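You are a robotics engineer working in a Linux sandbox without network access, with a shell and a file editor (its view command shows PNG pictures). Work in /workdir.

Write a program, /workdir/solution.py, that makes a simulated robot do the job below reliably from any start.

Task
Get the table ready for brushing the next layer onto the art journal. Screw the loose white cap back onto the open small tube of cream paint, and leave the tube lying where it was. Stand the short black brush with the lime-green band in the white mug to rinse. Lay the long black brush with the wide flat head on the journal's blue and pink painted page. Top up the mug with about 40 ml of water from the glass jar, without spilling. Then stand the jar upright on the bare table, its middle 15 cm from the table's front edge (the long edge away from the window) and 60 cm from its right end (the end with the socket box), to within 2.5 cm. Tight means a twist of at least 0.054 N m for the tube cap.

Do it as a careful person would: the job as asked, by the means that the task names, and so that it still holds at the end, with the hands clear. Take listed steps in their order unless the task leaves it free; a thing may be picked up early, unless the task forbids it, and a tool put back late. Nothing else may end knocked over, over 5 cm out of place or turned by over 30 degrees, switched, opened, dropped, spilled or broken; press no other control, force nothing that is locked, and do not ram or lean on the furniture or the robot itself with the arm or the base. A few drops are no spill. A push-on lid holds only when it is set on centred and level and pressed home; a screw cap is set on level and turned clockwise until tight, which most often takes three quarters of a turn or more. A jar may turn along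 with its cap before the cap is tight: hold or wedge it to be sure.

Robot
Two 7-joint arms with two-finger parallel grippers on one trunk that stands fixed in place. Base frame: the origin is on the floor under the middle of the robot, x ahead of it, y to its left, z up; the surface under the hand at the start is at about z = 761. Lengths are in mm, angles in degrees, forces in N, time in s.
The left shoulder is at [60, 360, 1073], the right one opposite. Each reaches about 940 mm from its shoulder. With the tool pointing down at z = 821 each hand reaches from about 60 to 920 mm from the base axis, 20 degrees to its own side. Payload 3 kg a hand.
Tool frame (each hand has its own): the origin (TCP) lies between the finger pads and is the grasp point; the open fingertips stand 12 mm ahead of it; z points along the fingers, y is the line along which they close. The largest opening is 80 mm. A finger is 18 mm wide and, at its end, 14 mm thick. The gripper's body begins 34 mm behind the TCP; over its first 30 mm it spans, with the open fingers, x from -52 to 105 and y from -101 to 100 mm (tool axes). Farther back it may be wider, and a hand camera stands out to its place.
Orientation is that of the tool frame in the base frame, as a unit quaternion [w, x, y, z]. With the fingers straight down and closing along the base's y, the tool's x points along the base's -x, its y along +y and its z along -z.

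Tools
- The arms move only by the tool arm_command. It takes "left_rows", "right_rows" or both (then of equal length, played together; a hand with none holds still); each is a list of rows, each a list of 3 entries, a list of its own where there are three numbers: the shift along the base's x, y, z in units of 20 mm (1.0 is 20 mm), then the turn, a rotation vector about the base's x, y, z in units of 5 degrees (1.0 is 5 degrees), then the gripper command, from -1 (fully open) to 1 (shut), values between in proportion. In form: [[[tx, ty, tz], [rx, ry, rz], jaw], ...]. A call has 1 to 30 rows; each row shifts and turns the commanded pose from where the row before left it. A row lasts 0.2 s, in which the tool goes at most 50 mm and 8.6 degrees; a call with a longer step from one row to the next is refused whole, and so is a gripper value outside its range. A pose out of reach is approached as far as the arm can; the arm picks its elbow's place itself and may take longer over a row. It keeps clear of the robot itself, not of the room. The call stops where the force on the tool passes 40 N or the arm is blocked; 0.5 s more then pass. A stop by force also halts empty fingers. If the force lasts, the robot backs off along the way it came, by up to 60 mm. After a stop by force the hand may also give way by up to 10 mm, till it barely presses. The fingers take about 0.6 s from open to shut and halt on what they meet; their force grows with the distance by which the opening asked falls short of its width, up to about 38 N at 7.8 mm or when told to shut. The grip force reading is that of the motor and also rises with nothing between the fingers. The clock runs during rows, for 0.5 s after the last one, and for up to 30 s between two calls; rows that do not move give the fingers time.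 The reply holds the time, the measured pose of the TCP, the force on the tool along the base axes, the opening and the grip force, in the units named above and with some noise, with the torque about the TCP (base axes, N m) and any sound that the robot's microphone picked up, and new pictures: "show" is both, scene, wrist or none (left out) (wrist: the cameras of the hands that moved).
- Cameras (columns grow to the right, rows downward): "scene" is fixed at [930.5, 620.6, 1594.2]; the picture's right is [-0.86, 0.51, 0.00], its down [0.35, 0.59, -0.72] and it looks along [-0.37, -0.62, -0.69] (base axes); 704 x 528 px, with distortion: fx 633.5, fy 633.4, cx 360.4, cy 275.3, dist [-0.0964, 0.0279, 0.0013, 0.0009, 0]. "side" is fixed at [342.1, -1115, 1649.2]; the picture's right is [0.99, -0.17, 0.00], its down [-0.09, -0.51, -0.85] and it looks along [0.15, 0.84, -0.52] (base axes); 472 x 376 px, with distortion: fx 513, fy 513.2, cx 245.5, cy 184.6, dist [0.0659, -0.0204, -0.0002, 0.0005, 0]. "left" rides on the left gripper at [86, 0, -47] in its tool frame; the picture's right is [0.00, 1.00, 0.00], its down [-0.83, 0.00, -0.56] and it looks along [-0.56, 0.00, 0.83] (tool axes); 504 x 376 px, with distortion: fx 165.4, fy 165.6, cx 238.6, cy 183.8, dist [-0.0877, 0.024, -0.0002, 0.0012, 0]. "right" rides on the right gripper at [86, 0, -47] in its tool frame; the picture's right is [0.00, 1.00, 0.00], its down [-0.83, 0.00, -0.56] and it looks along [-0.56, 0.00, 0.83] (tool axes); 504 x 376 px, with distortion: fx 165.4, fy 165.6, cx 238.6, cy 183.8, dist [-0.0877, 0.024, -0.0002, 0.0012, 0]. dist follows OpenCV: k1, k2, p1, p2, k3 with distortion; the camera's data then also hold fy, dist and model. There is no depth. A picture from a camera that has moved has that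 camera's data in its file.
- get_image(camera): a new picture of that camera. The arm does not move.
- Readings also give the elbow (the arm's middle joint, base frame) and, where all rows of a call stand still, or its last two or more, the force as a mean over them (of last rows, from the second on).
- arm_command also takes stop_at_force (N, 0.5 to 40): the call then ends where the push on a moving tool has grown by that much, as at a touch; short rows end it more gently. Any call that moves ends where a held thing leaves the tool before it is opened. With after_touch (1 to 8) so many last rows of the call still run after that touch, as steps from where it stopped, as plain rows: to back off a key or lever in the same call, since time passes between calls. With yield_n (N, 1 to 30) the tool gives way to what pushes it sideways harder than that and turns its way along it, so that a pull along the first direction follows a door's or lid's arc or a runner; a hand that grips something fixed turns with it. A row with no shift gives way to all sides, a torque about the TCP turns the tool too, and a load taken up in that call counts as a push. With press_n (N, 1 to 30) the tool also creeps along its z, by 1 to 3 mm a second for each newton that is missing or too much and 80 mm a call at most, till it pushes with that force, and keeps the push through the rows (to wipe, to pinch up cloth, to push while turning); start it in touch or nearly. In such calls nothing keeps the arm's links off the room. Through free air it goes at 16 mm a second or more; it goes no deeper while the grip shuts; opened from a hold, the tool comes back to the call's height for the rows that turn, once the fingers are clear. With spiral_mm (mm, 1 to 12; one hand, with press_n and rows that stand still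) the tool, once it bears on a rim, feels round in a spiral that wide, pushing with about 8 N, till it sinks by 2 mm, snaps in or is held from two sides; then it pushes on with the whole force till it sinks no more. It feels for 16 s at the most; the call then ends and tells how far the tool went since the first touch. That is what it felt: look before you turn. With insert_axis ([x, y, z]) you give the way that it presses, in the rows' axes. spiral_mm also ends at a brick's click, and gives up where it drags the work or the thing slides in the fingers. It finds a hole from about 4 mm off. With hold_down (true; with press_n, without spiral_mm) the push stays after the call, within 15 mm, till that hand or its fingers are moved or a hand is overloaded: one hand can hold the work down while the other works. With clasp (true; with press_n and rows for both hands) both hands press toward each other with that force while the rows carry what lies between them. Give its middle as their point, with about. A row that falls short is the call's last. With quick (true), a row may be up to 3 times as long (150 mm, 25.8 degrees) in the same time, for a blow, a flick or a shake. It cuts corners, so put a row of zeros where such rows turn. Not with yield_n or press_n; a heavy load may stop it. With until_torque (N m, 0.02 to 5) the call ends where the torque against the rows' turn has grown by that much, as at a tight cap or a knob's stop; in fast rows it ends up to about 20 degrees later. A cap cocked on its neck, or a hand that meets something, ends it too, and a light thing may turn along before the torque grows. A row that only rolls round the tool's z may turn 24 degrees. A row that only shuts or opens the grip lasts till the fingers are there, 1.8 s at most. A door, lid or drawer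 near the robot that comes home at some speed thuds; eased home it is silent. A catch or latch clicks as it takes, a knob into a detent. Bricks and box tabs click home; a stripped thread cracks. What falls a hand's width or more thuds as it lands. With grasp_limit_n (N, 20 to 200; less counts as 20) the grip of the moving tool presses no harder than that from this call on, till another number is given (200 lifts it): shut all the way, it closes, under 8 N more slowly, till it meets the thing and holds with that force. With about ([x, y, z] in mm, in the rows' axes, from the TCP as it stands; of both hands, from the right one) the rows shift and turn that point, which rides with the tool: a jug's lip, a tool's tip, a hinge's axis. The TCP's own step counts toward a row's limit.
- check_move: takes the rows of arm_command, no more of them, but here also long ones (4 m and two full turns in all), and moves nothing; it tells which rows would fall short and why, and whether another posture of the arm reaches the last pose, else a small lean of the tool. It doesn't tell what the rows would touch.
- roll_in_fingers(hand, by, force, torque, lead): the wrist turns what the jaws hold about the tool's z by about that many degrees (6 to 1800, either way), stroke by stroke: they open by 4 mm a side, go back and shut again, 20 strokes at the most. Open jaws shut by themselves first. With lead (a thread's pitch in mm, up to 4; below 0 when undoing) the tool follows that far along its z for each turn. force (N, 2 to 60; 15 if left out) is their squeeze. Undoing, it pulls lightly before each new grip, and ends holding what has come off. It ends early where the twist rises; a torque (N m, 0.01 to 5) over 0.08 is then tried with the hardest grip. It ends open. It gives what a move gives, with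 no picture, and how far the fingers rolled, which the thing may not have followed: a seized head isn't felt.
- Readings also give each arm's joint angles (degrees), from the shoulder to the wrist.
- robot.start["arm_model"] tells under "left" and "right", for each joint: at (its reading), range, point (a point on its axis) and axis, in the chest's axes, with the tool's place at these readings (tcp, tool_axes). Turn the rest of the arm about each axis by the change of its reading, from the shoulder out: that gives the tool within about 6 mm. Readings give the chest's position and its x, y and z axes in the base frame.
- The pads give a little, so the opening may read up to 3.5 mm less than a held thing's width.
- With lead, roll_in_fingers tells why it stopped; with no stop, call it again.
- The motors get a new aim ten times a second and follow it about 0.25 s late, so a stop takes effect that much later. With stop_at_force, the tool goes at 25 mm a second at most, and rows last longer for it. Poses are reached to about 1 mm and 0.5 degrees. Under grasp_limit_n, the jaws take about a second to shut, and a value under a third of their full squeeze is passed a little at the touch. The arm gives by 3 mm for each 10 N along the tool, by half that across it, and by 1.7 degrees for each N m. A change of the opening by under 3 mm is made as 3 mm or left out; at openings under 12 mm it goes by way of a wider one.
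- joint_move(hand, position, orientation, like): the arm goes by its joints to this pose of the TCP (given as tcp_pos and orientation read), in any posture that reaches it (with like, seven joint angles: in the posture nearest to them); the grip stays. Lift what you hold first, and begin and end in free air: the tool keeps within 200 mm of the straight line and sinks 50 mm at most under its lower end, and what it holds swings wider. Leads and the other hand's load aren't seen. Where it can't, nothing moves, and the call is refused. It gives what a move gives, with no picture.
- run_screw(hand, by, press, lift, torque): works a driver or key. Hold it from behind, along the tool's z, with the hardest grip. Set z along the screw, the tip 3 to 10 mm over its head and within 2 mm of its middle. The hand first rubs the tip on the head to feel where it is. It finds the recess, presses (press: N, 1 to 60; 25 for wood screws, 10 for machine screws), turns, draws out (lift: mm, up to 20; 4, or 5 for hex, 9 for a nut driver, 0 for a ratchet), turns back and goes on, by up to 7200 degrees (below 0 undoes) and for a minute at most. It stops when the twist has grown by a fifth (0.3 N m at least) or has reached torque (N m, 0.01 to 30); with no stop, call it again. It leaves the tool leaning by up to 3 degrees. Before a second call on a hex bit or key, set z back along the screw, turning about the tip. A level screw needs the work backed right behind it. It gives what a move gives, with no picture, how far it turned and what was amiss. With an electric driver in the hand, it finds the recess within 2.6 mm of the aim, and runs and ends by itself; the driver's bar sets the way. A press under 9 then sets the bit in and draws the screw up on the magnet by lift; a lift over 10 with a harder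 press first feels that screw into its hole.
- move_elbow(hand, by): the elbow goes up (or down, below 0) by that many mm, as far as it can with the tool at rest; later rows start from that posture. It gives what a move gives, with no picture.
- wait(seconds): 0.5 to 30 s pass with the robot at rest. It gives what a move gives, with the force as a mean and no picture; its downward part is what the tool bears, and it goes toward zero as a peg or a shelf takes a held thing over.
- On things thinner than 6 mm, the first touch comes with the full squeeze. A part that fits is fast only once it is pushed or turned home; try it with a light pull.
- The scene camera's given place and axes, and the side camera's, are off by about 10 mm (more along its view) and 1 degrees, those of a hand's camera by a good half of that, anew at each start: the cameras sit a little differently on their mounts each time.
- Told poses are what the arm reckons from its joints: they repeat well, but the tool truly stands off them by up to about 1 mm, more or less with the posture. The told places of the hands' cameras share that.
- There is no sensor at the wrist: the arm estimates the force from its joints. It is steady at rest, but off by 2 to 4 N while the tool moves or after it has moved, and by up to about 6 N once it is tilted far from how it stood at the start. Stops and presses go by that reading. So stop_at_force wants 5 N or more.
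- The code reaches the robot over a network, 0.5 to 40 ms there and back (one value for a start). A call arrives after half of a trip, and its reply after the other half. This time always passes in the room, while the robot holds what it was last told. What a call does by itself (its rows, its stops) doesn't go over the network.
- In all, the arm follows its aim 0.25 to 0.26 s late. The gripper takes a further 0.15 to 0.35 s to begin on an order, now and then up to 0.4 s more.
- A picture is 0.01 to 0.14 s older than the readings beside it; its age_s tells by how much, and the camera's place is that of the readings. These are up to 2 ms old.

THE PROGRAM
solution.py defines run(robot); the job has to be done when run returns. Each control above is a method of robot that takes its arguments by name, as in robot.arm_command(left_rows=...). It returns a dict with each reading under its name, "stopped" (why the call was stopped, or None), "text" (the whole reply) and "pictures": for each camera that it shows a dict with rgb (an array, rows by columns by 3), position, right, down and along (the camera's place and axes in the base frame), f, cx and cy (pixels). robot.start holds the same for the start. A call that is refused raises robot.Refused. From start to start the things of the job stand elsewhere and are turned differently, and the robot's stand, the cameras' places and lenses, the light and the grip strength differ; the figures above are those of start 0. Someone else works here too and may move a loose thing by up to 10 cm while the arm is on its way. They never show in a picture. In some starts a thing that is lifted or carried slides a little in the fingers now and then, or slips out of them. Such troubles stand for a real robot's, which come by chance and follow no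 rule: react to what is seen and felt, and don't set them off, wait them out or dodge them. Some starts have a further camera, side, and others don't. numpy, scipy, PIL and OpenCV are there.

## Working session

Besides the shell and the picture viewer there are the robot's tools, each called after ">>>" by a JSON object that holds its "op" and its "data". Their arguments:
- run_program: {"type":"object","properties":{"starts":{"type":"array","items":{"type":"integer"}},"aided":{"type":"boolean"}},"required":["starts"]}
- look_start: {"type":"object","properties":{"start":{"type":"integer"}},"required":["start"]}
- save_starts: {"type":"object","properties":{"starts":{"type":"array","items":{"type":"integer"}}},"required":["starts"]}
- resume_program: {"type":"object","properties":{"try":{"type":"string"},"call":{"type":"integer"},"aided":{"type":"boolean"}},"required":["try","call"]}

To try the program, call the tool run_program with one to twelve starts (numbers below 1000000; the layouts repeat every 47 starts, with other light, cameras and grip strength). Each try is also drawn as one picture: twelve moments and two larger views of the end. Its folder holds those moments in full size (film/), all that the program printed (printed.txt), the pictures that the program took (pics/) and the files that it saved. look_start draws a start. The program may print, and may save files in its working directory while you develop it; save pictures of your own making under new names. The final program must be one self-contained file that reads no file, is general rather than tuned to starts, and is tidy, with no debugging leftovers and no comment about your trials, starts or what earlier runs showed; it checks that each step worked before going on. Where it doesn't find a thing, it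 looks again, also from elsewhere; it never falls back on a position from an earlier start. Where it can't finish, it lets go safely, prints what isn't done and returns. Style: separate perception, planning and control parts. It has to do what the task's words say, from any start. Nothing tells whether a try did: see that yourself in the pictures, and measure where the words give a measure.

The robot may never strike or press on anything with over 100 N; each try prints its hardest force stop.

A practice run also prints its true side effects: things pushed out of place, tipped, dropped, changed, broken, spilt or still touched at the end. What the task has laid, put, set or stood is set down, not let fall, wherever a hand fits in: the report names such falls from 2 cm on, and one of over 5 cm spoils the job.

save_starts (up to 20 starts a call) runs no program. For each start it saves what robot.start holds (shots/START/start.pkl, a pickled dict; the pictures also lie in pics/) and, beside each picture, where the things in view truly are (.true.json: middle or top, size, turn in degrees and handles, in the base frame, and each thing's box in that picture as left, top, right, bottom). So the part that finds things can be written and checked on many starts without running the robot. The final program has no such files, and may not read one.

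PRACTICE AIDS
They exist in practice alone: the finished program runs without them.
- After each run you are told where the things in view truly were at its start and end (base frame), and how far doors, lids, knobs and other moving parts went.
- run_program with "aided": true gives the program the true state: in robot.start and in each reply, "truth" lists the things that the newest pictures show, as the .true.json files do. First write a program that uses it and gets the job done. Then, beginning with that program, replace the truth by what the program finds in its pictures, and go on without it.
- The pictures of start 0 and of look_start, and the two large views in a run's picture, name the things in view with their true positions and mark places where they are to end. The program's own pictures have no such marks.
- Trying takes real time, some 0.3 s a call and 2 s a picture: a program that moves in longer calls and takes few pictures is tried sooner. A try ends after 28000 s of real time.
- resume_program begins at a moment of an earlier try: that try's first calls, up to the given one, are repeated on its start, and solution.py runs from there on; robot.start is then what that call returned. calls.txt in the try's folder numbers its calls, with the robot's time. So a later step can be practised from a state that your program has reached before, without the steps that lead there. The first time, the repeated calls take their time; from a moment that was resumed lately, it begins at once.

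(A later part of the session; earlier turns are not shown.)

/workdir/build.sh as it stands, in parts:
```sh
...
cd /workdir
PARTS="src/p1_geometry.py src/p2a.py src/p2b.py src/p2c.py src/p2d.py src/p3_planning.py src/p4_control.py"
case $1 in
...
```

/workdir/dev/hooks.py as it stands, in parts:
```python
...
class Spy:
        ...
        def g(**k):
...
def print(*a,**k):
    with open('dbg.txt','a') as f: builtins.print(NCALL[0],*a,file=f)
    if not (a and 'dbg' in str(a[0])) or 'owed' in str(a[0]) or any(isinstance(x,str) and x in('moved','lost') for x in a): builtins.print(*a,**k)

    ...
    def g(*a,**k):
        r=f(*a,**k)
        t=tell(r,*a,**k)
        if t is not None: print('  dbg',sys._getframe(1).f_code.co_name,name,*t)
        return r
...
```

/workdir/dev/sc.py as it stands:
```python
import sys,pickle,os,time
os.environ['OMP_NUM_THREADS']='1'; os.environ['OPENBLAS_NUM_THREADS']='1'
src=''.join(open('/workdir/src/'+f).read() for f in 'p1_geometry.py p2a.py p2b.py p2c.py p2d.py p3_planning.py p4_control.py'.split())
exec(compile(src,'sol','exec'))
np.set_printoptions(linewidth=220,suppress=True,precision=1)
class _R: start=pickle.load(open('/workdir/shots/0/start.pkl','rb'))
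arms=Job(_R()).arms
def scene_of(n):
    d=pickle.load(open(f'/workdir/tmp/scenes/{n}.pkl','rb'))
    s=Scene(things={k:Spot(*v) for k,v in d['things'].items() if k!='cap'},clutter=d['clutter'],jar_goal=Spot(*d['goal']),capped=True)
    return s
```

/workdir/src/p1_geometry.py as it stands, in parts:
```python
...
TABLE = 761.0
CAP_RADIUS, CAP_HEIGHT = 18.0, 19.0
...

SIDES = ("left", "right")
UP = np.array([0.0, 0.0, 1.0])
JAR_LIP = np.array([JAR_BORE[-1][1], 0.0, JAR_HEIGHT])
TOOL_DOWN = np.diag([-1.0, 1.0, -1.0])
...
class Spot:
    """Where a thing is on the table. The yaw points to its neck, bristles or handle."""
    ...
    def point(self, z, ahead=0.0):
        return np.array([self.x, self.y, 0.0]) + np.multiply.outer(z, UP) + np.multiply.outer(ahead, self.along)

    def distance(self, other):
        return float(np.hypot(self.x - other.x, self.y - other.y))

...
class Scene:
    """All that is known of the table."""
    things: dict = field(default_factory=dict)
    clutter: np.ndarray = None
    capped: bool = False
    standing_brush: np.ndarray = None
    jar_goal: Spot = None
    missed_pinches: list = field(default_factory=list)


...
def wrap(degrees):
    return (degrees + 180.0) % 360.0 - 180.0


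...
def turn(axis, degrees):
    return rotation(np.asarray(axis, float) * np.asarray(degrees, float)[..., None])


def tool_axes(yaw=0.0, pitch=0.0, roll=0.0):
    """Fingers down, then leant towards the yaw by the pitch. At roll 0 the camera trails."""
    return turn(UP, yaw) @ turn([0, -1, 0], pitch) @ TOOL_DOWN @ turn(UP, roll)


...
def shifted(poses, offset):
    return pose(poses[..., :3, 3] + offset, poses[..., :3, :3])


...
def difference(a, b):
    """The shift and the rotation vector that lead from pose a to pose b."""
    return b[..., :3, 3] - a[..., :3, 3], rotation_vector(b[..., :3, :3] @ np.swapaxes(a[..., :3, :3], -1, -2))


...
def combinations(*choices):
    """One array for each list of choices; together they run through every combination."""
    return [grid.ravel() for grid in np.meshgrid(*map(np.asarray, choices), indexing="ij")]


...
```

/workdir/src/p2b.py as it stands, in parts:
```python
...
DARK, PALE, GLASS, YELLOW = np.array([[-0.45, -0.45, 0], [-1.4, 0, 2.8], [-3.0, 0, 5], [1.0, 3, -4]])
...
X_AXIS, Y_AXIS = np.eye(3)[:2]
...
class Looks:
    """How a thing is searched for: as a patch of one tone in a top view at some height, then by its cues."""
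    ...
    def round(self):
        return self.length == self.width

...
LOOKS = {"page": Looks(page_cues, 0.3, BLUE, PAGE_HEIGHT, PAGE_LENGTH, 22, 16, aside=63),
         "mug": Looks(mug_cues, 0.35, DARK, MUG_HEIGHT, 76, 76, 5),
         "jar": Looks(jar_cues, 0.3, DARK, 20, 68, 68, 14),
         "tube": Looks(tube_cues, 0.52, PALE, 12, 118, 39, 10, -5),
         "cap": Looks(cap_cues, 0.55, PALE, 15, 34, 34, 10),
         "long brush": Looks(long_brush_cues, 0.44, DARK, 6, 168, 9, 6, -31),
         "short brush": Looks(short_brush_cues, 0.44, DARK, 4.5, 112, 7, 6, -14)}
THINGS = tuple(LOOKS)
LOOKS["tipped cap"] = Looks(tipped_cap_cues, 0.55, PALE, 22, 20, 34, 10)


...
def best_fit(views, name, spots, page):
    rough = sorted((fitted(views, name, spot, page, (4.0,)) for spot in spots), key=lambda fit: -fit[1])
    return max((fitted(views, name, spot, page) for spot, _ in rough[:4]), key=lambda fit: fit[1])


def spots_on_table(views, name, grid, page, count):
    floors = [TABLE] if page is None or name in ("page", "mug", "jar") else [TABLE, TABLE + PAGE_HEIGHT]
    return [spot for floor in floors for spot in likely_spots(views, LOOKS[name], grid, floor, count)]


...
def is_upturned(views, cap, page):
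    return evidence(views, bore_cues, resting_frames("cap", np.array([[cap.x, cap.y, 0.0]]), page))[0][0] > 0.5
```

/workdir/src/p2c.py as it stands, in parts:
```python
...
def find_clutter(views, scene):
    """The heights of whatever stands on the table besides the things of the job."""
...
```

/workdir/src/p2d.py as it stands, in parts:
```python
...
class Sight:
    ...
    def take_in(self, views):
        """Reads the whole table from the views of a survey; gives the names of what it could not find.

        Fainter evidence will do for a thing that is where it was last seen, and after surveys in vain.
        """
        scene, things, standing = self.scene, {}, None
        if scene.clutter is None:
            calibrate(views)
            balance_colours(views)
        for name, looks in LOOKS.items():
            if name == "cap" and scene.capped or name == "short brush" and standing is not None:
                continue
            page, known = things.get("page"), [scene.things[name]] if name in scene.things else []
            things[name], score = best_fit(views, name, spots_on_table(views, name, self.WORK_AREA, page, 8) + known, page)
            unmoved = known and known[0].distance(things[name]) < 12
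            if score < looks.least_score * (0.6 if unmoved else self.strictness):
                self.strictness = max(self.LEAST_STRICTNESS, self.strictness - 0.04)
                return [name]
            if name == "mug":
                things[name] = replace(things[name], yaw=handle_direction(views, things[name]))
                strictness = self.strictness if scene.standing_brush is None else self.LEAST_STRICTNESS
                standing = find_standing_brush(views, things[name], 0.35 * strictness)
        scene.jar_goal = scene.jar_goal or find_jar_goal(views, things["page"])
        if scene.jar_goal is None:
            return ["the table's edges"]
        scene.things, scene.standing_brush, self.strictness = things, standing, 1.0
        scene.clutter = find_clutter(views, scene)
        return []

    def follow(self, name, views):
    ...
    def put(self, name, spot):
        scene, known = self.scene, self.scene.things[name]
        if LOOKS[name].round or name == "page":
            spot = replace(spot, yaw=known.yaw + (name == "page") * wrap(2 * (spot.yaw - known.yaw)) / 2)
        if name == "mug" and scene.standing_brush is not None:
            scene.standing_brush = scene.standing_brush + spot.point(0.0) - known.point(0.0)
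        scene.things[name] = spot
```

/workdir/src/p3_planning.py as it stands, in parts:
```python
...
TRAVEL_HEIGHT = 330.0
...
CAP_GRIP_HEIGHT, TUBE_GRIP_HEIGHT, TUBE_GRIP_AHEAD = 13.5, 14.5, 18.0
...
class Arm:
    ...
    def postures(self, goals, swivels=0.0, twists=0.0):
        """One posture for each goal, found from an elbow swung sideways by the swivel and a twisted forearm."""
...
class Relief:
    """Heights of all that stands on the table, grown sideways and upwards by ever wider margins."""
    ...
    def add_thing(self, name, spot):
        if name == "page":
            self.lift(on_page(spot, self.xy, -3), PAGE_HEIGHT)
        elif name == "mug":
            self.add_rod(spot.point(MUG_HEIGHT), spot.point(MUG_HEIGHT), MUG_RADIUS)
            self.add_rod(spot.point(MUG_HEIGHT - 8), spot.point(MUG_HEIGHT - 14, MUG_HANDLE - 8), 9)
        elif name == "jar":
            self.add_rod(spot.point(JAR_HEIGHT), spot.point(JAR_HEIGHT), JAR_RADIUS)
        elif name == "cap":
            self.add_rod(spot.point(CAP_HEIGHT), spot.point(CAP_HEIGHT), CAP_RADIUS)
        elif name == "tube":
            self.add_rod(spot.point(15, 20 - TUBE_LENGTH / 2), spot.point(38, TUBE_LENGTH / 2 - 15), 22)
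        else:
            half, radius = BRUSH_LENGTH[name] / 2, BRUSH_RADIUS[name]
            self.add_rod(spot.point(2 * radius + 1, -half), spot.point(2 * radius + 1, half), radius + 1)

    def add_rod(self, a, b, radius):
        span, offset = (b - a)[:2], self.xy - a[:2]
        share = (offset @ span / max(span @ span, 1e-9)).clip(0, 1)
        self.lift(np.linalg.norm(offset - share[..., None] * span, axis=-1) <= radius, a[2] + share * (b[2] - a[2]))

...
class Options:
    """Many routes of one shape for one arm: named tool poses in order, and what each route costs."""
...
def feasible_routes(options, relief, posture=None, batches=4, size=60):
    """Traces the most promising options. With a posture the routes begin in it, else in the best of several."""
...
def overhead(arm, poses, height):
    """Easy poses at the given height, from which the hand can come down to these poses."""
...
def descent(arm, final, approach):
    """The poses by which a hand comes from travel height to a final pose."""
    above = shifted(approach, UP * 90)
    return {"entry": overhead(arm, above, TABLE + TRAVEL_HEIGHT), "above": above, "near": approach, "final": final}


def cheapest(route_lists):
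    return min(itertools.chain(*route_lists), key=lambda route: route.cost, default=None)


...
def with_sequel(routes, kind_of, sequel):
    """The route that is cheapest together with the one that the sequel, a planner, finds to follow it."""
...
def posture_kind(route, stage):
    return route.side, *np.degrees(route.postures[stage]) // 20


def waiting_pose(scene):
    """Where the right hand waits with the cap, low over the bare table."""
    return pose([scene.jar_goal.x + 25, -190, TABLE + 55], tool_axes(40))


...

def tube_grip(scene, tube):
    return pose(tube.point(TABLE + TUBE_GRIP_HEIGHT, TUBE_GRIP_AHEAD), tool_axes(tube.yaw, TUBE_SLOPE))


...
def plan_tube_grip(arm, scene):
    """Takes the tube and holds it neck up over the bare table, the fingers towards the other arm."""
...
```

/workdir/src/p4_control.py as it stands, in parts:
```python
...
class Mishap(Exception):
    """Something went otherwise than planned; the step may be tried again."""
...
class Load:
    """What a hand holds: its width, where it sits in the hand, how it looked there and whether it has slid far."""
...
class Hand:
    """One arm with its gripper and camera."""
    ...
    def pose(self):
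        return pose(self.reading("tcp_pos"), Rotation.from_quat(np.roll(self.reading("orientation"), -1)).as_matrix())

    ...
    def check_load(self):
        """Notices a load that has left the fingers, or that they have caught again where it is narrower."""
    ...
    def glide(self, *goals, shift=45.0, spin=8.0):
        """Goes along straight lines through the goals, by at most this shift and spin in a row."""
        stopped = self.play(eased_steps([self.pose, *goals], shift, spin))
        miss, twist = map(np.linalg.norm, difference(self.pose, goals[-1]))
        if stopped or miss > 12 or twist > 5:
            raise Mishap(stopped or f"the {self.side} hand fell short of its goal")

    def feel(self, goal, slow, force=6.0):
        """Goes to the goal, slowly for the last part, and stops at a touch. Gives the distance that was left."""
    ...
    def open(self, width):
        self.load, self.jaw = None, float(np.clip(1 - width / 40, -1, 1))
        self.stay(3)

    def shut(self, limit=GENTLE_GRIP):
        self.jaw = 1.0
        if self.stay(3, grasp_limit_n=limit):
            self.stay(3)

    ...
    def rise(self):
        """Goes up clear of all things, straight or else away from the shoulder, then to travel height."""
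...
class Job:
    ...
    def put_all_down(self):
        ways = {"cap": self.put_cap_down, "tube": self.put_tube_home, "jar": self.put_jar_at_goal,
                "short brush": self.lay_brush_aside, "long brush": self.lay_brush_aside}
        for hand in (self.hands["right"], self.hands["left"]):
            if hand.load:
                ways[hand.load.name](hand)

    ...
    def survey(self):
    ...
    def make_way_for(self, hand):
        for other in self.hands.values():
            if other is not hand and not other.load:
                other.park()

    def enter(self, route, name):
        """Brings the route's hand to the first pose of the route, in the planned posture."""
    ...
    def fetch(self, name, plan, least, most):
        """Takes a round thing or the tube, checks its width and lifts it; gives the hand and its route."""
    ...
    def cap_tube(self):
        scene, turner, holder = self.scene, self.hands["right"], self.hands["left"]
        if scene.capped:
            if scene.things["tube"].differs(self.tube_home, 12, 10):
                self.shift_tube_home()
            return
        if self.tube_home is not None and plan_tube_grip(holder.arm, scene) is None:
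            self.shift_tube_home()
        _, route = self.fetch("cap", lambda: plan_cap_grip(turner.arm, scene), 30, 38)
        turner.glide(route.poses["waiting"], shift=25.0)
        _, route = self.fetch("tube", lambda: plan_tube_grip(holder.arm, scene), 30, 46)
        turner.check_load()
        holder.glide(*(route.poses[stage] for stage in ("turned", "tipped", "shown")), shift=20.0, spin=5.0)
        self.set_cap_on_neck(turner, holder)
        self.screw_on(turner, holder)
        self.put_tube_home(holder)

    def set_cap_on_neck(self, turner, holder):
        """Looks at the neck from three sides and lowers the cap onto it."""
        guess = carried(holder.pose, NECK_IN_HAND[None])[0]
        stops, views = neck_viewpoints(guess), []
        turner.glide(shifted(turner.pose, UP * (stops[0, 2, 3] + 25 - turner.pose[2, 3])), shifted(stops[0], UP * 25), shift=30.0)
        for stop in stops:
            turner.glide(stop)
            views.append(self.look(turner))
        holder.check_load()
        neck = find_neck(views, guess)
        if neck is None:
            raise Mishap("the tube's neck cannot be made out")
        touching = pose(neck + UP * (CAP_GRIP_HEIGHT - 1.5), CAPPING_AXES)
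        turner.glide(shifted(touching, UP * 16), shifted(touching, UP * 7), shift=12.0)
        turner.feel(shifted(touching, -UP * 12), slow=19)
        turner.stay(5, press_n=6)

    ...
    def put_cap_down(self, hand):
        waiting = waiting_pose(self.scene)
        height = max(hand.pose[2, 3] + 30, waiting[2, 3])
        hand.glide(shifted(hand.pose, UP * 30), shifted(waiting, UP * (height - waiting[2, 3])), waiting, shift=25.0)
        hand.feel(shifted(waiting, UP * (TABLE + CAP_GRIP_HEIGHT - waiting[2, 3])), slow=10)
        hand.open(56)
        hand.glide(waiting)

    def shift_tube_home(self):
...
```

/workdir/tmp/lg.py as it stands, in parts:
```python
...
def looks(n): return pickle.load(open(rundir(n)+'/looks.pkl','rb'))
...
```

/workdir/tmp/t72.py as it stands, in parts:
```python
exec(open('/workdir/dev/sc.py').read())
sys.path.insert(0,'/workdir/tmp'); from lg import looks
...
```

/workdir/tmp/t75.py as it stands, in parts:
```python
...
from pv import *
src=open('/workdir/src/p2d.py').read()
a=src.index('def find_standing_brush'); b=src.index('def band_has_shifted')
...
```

```bash
cd /workdir; python - <<'E'
def edit(p,*pairs):
    s=open(p).read()
    for a,b in pairs:
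        assert s.count(a)==1,(p,a,s.count(a))
        s=s.replace(a,b)
    open(p,'w').write(s)
edit('src/p2b.py',
('''THINGS = tuple(LOOKS)
LOOKS["tipped cap"] = Looks(tipped_cap_cues, 0.55, PALE, 22, 20, 34, 10)
''',''),
('''         "long brush": Looks(''','''         "tipped cap": Looks(tipped_cap_cues, 0.55, PALE, 22, 20, 34, 10),
         "long brush": Looks('''),
('''[0][0] > 0.5
''','''[0][0] > 0.5


'''))
edit('src/p1_geometry.py',
('''SIDES = ("left", "right")
''','''THINGS = ("page", "mug", "jar", "tube", "cap", "long brush", "short brush")
SIDES = ("left", "right")
'''),
('''    capped: bool = False
''','''    capped: bool = False
    cap_upturned: bool = False
'''))
edit('src/p2d.py',
('''        for name, looks in LOOKS.items():
''','''        for name in THINGS:
'''),
('''            page, known = things.get("page"), [scene.things[name]] if name in scene.things else []
            things[name], score = best_fit(views, name, spots_on_table(views, name, self.WORK_AREA, page, 8) + known, page)
            unmoved = known and known[0].distance(things[name]) < 12
            if score < looks.least_score * (0.6 if unmoved else self.strictness):
''','''            name, things[name], score = self.search(views, name, things.get("page"))
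            unmoved = name in scene.things and scene.things[name].distance(things[name]) < 12
            if score < LOOKS[name].least_score * (0.6 if unmoved else self.strictness):
'''),
('''        scene.clutter = find_clutter(views, scene)
        return []
''','''        scene.cap_upturned = "cap" in things and is_upturned(views, things["cap"], things["page"])
        scene.clutter = find_clutter(views, scene)
        return []

    def search(self, views, name, page):
        """The name, the best spot and the score of a thing. A cap that fits badly may be standing on its rim."""
        known = [self.scene.things[name]] if name in self.scene.things else []
        spot, score = best_fit(views, name, spots_on_table(views, name, self.WORK_AREA, page, 8) + known, page)
        if name == "cap" and score < 0.64:
            tipped = self.search(views, "tipped cap", page)
            if tipped[2] > 0.74 * self.strictness:
                return tipped
        return name, spot, score
'''),
('''        if LOOKS[name].round or name == "page":
            spot = replace(spot, yaw=known.yaw + (name == "page") * wrap(2 * (spot.yaw - known.yaw)) / 2)
''','''        if LOOKS[name].round:
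            spot = replace(spot, yaw=known.yaw)
        elif name in ("page", "tipped cap"):
            spot = replace(spot, yaw=known.yaw + wrap(2 * (spot.yaw - known.yaw)) / 2)
'''))
edit('src/p3_planning.py',
('''        elif name == "tube":
            self.add_rod(''','''        elif name == "tipped cap":
            self.add_rod(spot.point(2 * CAP_RADIUS), spot.point(2 * CAP_RADIUS), CAP_RADIUS)
        elif name == "tube":
            self.add_rod('''),
('''def tube_grip(scene, tube):
''','''def plan_cap_return(arm, scene, start, posture):
    """Brings the held cap from where it is down to the bare table."""
    yaw, aside = combinations(np.arange(-180.0, 180, 20), [0.0, -60, 60])
    finals = pose((waiting_pose(scene)[:3, 3] + aside[:, None] * Y_AXIS) * [1, 1, 0] + UP * (TABLE + CAP_GRIP_HEIGHT), tool_axes(yaw))
    starts = np.tile(start, (len(yaw), 1, 1))
    poses = {"start": starts, "clear": shifted(starts, UP * 30), "over": shifted(finals, UP * (start[2, 3] + 30 - finals[0, 2, 3])),
             "near": shifted(finals, UP * 40), "final": finals}
    cost = np.linalg.norm(difference(starts, finals)[1], axis=1) / 180 + np.abs(aside) / 60
    return cheapest([feasible_routes(Options(arm, poses, cost, 56, "final"), Relief(scene), posture)])


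def plan_cap_laying(arms, scene):
    """Takes a cap that stands on its rim, and tips it far enough to settle on a face."""
    cap, relief = scene.things["tipped cap"], Relief(scene, ["tipped cap"])
    flip, pitch, swing = combinations([0.0, 180], [-18.0, -10, 0], [58.0, 50, 42])
    grips, laid = (pose(cap.point(TABLE + CAP_RADIUS + 0.5), tool_axes(cap.yaw + flip, lean, 180)) for lean in (pitch, pitch + swing))
    poses = descent(arms["left"], grips, shifted(grips, UP * 50)) | {
        "lifted": shifted(grips, UP * 12), "tipped": shifted(laid, UP * 12), "laid": laid, "away": shifted(laid, UP * 50)}
    return cheapest(feasible_routes(Options(arm, poses | {"entry": overhead(arm, poses["above"], TABLE + TRAVEL_HEIGHT)},
                                            (58 - swing) / 8, 56, "final"), relief) for arm in arms.values())


def plan_cap_offering(arms, scene):
    """The right hand takes an upturned cap and holds it out, with its closed end towards the left hand."""
    yaw, x, height, roll = combinations(np.arange(-120.0, 181, 30), [60.0, 120], [160.0, 200], np.arange(0.0, 360, 45))
    grips = pose(scene.things["cap"].point(TABLE + CAP_GRIP_HEIGHT), tool_axes(yaw))
    offered = pose(np.stack([scene.jar_goal.x + x, 0 * x, TABLE + height], -1), tool_axes(90, 90, roll))
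    poses = descent(arms["right"], grips, shifted(grips, UP * 45)) | {
        "lifted": shifted(grips, UP * 45), "raised": shifted(grips, UP * (height[:, None] - CAP_GRIP_HEIGHT)),
        "offered": offered, "withdrawn": shifted(offered, -100 * offered[:, :3, 2])}
    cost = np.linalg.norm(difference(grips, offered)[1], axis=1) / 90 + height / 100
    return with_sequel(feasible_routes(Options(arms["right"], poses, cost, 56, "final"), Relief(scene, ["cap"])),
                       lambda route: route.poses["offered"].tobytes(),
                       lambda route: plan_cap_taking(arms["left"], scene, route.poses["offered"]))


def plan_cap_taking(arm, scene, offered):
    """Grips the offered cap from the other side, the fingers crossing those that hold it."""
    finals = offered @ pose(UP * (2 * CAP_GRIP_HEIGHT - CAP_HEIGHT), turn(UP, [90.0, -90]) @ TOOL_DOWN)
    options = Options(arm, descent(arm, finals, shifted(finals, -80 * finals[:, :3, 2])), np.zeros(2), 60, "final")
    return with_sequel(feasible_routes(options, Relief(scene, ["cap"])), lambda route: posture_kind(route, "final"),
                       lambda route: plan_cap_return(arm, scene, route.poses["final"], route.postures["final"]))


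def tube_grip(scene, tube):
'''))
edit('src/p4_control.py',
('''        ways = {"cap": self.put_cap_down, "tube": self.put_tube_home, "jar": self.put_jar_at_goal,
''','''        ways = {"cap": self.put_cap_down, "tipped cap": Hand.let_go, "tube": self.put_tube_home, "jar": self.put_jar_at_goal,
'''),
('''        if self.tube_home is not None and plan_tube_grip(holder.arm, scene) is None:
''','''        if "tipped cap" in scene.things:
            self.lay_cap_flat()
        if scene.cap_upturned:
            self.turn_cap_over(turner, holder)
        if "cap" not in scene.things or scene.cap_upturned:
            raise Mishap("the cap does not lie with its hole down")
        if self.tube_home is not None and plan_tube_grip(holder.arm, scene) is None:
'''),
('''    def set_cap_on_neck(self, turner, holder):
''','''    def lay_cap_flat(self):
        hand, route = self.fetch("tipped cap", lambda: plan_cap_laying(self.arms, self.scene), 30, 38)
        hand.glide(route.poses["tipped"], spin=4.0)
        hand.feel(shifted(route.poses["laid"], -UP * 3), slow=15)
        hand.open(70)
        hand.glide(route.poses["away"], shift=15.0)
        self.survey()

    def turn_cap_over(self, giver, taker):
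        """Passes an upturned cap from one hand to the other, which puts it down with its hole below."""
        _, offer = self.fetch("cap", lambda: plan_cap_offering(self.arms, self.scene), 30, 38)
        giver.glide(offer.poses["raised"], offer.poses["offered"], shift=25.0, spin=5.0)
        route = plan_cap_taking(taker.arm, self.scene, giver.pose)
        self.enter(route, "cap").open(route.opening)
        taker.glide(route.poses["above"], route.poses["near"], shift=25.0)
        if taker.feel(route.poses["final"], slow=12) < 3:
            taker.shut()
        giver.check_load()
        if not 30 < taker.width < 38:
            taker.open(route.opening)
            taker.glide(route.poses["near"], shift=15.0)
            raise Mishap("the cap could not be passed to the other hand")
        taker.load = Load("cap", taker.width)
        giver.open(offer.opening)
        giver.glide(offer.poses["withdrawn"], shift=15.0)
        self.put_cap_down(taker)
        self.survey()

    def set_cap_on_neck(self, turner, holder):
'''),
('''        waiting = waiting_pose(self.scene)
        height = max(hand.pose[2, 3] + 30, waiting[2, 3])
        hand.glide(shifted(hand.pose, UP * 30), shifted(waiting, UP * (height - waiting[2, 3])), waiting, shift=25.0)
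        hand.feel(shifted(waiting, UP * (TABLE + CAP_GRIP_HEIGHT - waiting[2, 3])), slow=10)
        hand.open(56)
        hand.glide(waiting)
''','''        route = plan_cap_return(hand.arm, self.scene, hand.pose, hand.posture)
        if route is None:
            hand.rise()
            hand.swing(overhead(hand.arm, waiting_pose(self.scene), TABLE + TRAVEL_HEIGHT))
            raise Mishap("there is no safe way to put the cap down")
        if hand.side == "left":
            self.make_way_for(hand)
        hand.glide(*(route.poses[stage] for stage in ("clear", "over", "near")), shift=25.0, spin=5.0)
        hand.feel(route.poses["final"], slow=10)
        hand.open(route.opening)
        hand.glide(route.poses["near"])
'''))
E
cat > tmp/t73.py <<'E'
exec(open('/workdir/dev/sc.py').read())
rng=np.random.default_rng(int(sys.argv[1]))
for n in map(int,sys.argv[1:]):
    s=scene_of(n); g=s.jar_goal
    for k in range(2):
        c=Spot(g.x+rng.uniform(-30,110),rng.uniform(-300,g.y+250),rng.uniform(0,180))
        t=time.time(); s1=replace(s,things=s.things|{'cap':c}); r=plan_cap_offering(arms,s1); t1=time.time()-t
        s2=replace(s,things=s.things|{'tipped cap':c}); l=plan_cap_laying(arms,s2)
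        print(n,np.array([c.x,c.y,c.yaw]),'offer',r and (round(float(r.cost),1),r.poses['offered'][:3,3],r.poses['offered'][:3,0],np.degrees(r.postures['offered']).round()),round(t1,1),'lay',l and (l.side,round(float(l.cost),1)),flush=True)
E
(python tmp/t73.py 1 2 3 4 > tmp/a.txt 2>&1 &); python tmp/t73.py 5 6 7 8; sleep 5; cat tmp/a.txt
```

```text
5 [453.5  24.8  92.8] offer (3.4, array([490.8,   0. , 921. ]), array([-1.,  0., -0.]), array([  7.,  25.,  14., 133., 106.,  77., -70.])) 1.7 lay ('left', 0.0)
5 [ 380.8 -278.3   69. ] offer (11.2, array([490.8,   0. , 921. ]), array([-0.,  0.,  1.]), array([ 153.,  -36., -131.,  132.,   96.,   60.,   17.])) 3.6 lay ('right', 3.8)
6 [ 449.5 -286.1    8.8] offer (4.5, array([482.3,   0. , 921. ]), array([-0.,  0.,  1.]), array([ 141.,  -48., -117.,  133.,   90.,   47.,   15.])) 1.4 lay ('left', 1.4)
6 [ 532.2 -100.4   42.2] offer (3.5, array([482.3,   0. , 921. ]), array([-1.,  0., -0.]), array([  4.,  25.,  17., 134., 106.,  76., -71.])) 2.1 lay ('right', 0.0)
7 [452.1  89.7 161.6] offer (3.4, array([481.2,   0. , 921. ]), array([-0., -0., -1.]), array([  -1.,   25.,   23.,  134.,  105.,   74., -162.])) 1.4 lay ('left', 0.8)
7 [ 509.4 -143.    88.7] offer (3.5, array([481.2,   0. , 921. ]), array([-1.,  0., -0.]), array([ 11.,  24.,  11., 135., 108.,  79., -71.])) 2.1 lay ('right', 0.0)
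8 [ 437.  -278.6  100. ] offer (5.0, array([492.3,   0. , 921. ]), array([-0.,  0.,  1.]), array([ 142.,  -47., -119.,  132.,   89.,   48.,   16.])) 3.4 lay ('right', 1.6)
8 [380.3   9.6  11.6] offer (3.4, array([492.3,   0. , 921. ]), array([-1.,  0., -0.]), array([ 22.,  24.,  -2., 133., 110.,  83., -69.])) 1.5 lay ('left', 0.0)
1 [462.2  36.5  25.9] offer (3.5, array([480.5,   0. , 921. ]), array([-1.,  0., -0.]), array([  5.,  24.,  17., 135., 107.,  77., -71.])) 2.2 lay ('left', 0.8)
1 [ 523.3 -189.6   76.2] offer (3.5, array([480.5,   0. , 921. ]), array([-1.,  0., -0.]), array([ 49.,  26., -28., 136., 116.,  92., -66.])) 2.2 lay ('right', 0.0)
2 [ 458.2 -155.1   98.9] offer (3.6, array([492.3,   0. , 921. ]), array([-1.,  0., -0.]), array([-29.,  38.,  51., 132.,  95.,  58., -73.])) 1.6 lay ('right', 0.2)
2 [346.2 -33.3  96.9] offer (3.9, array([492.3,   0. , 921. ]), array([-0.7,  0. , -0.7]), array([ -13.,   30.,   35.,  132.,  101.,   68., -117.])) 2.3 lay ('right', 0.5)
3 [388.1  16.9  54.6] offer (3.4, array([491.9,   0. , 921. ]), array([-1.,  0., -0.]), array([ 20.,  24.,   1., 133., 109.,  82., -69.])) 1.6 lay ('right', 0.0)
3 [ 405.4 -246.1   72.6] offer (6.9, array([491.9,   0. , 921. ]), array([-0.,  0.,  1.]), array([ 148.,  -41., -125.,  132.,   94.,   55.,   16.])) 3.4 lay ('right', 1.7)
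4 [ 370.6 -194.6  135.1] offer (8.2, array([492.1,   0. , 921. ]), array([-0.,  0.,  1.]), array([ 153.,  -36., -131.,  132.,   96.,   60.,   17.])) 2.9 lay ('left', 0.6)
4 [ 381.4 -105.   176.5] offer (4.4, array([492.1,   0. , 921. ]), array([-1.,  0., -0.]), array([ 146.,  -43., -123.,  132.,   92.,   53.,  -74.])) 1.6 lay ('left', 0.0)
```

```bash
cd /workdir && ls && ls src && wc -l src/*.py && cat build.sh && ls runs | tail -20
```

```text
__pycache__
build.sh
dev
pics
runs
shots
solution.py
src
start0
tmp
p1_geometry.py
p2a.py
p2b.py
p2c.py
p2d.py
p3_planning.py
p4_control.py
   192 src/p1_geometry.py
   159 src/p2a.py
   286 src/p2b.py
    96 src/p2c.py
   167 src/p2d.py
   864 src/p3_planning.py
   673 src/p4_control.py
  2437 total
#!/bin/bash
cd /workdir
PARTS="src/p1_geometry.py src/p2a.py src/p2b.py src/p2c.py src/p2d.py src/p3_planning.py src/p4_control.py"
case $1 in
 dev) cat $PARTS dev/hooks.py $2 > solution.py;;
 final) cat $PARTS > solution.py;;
esac
python -m py_compile solution.py && wc -l solution.py
047_start34
047_start35
047_start36
047_start37
047_start38
047_start39
047_start40
047_start41
047_start42
047_start43
047_start44
047_start45
048_start35
048_start36
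048_start37
049_start36
050_start36
051_start36
052_start36
053_start35
```

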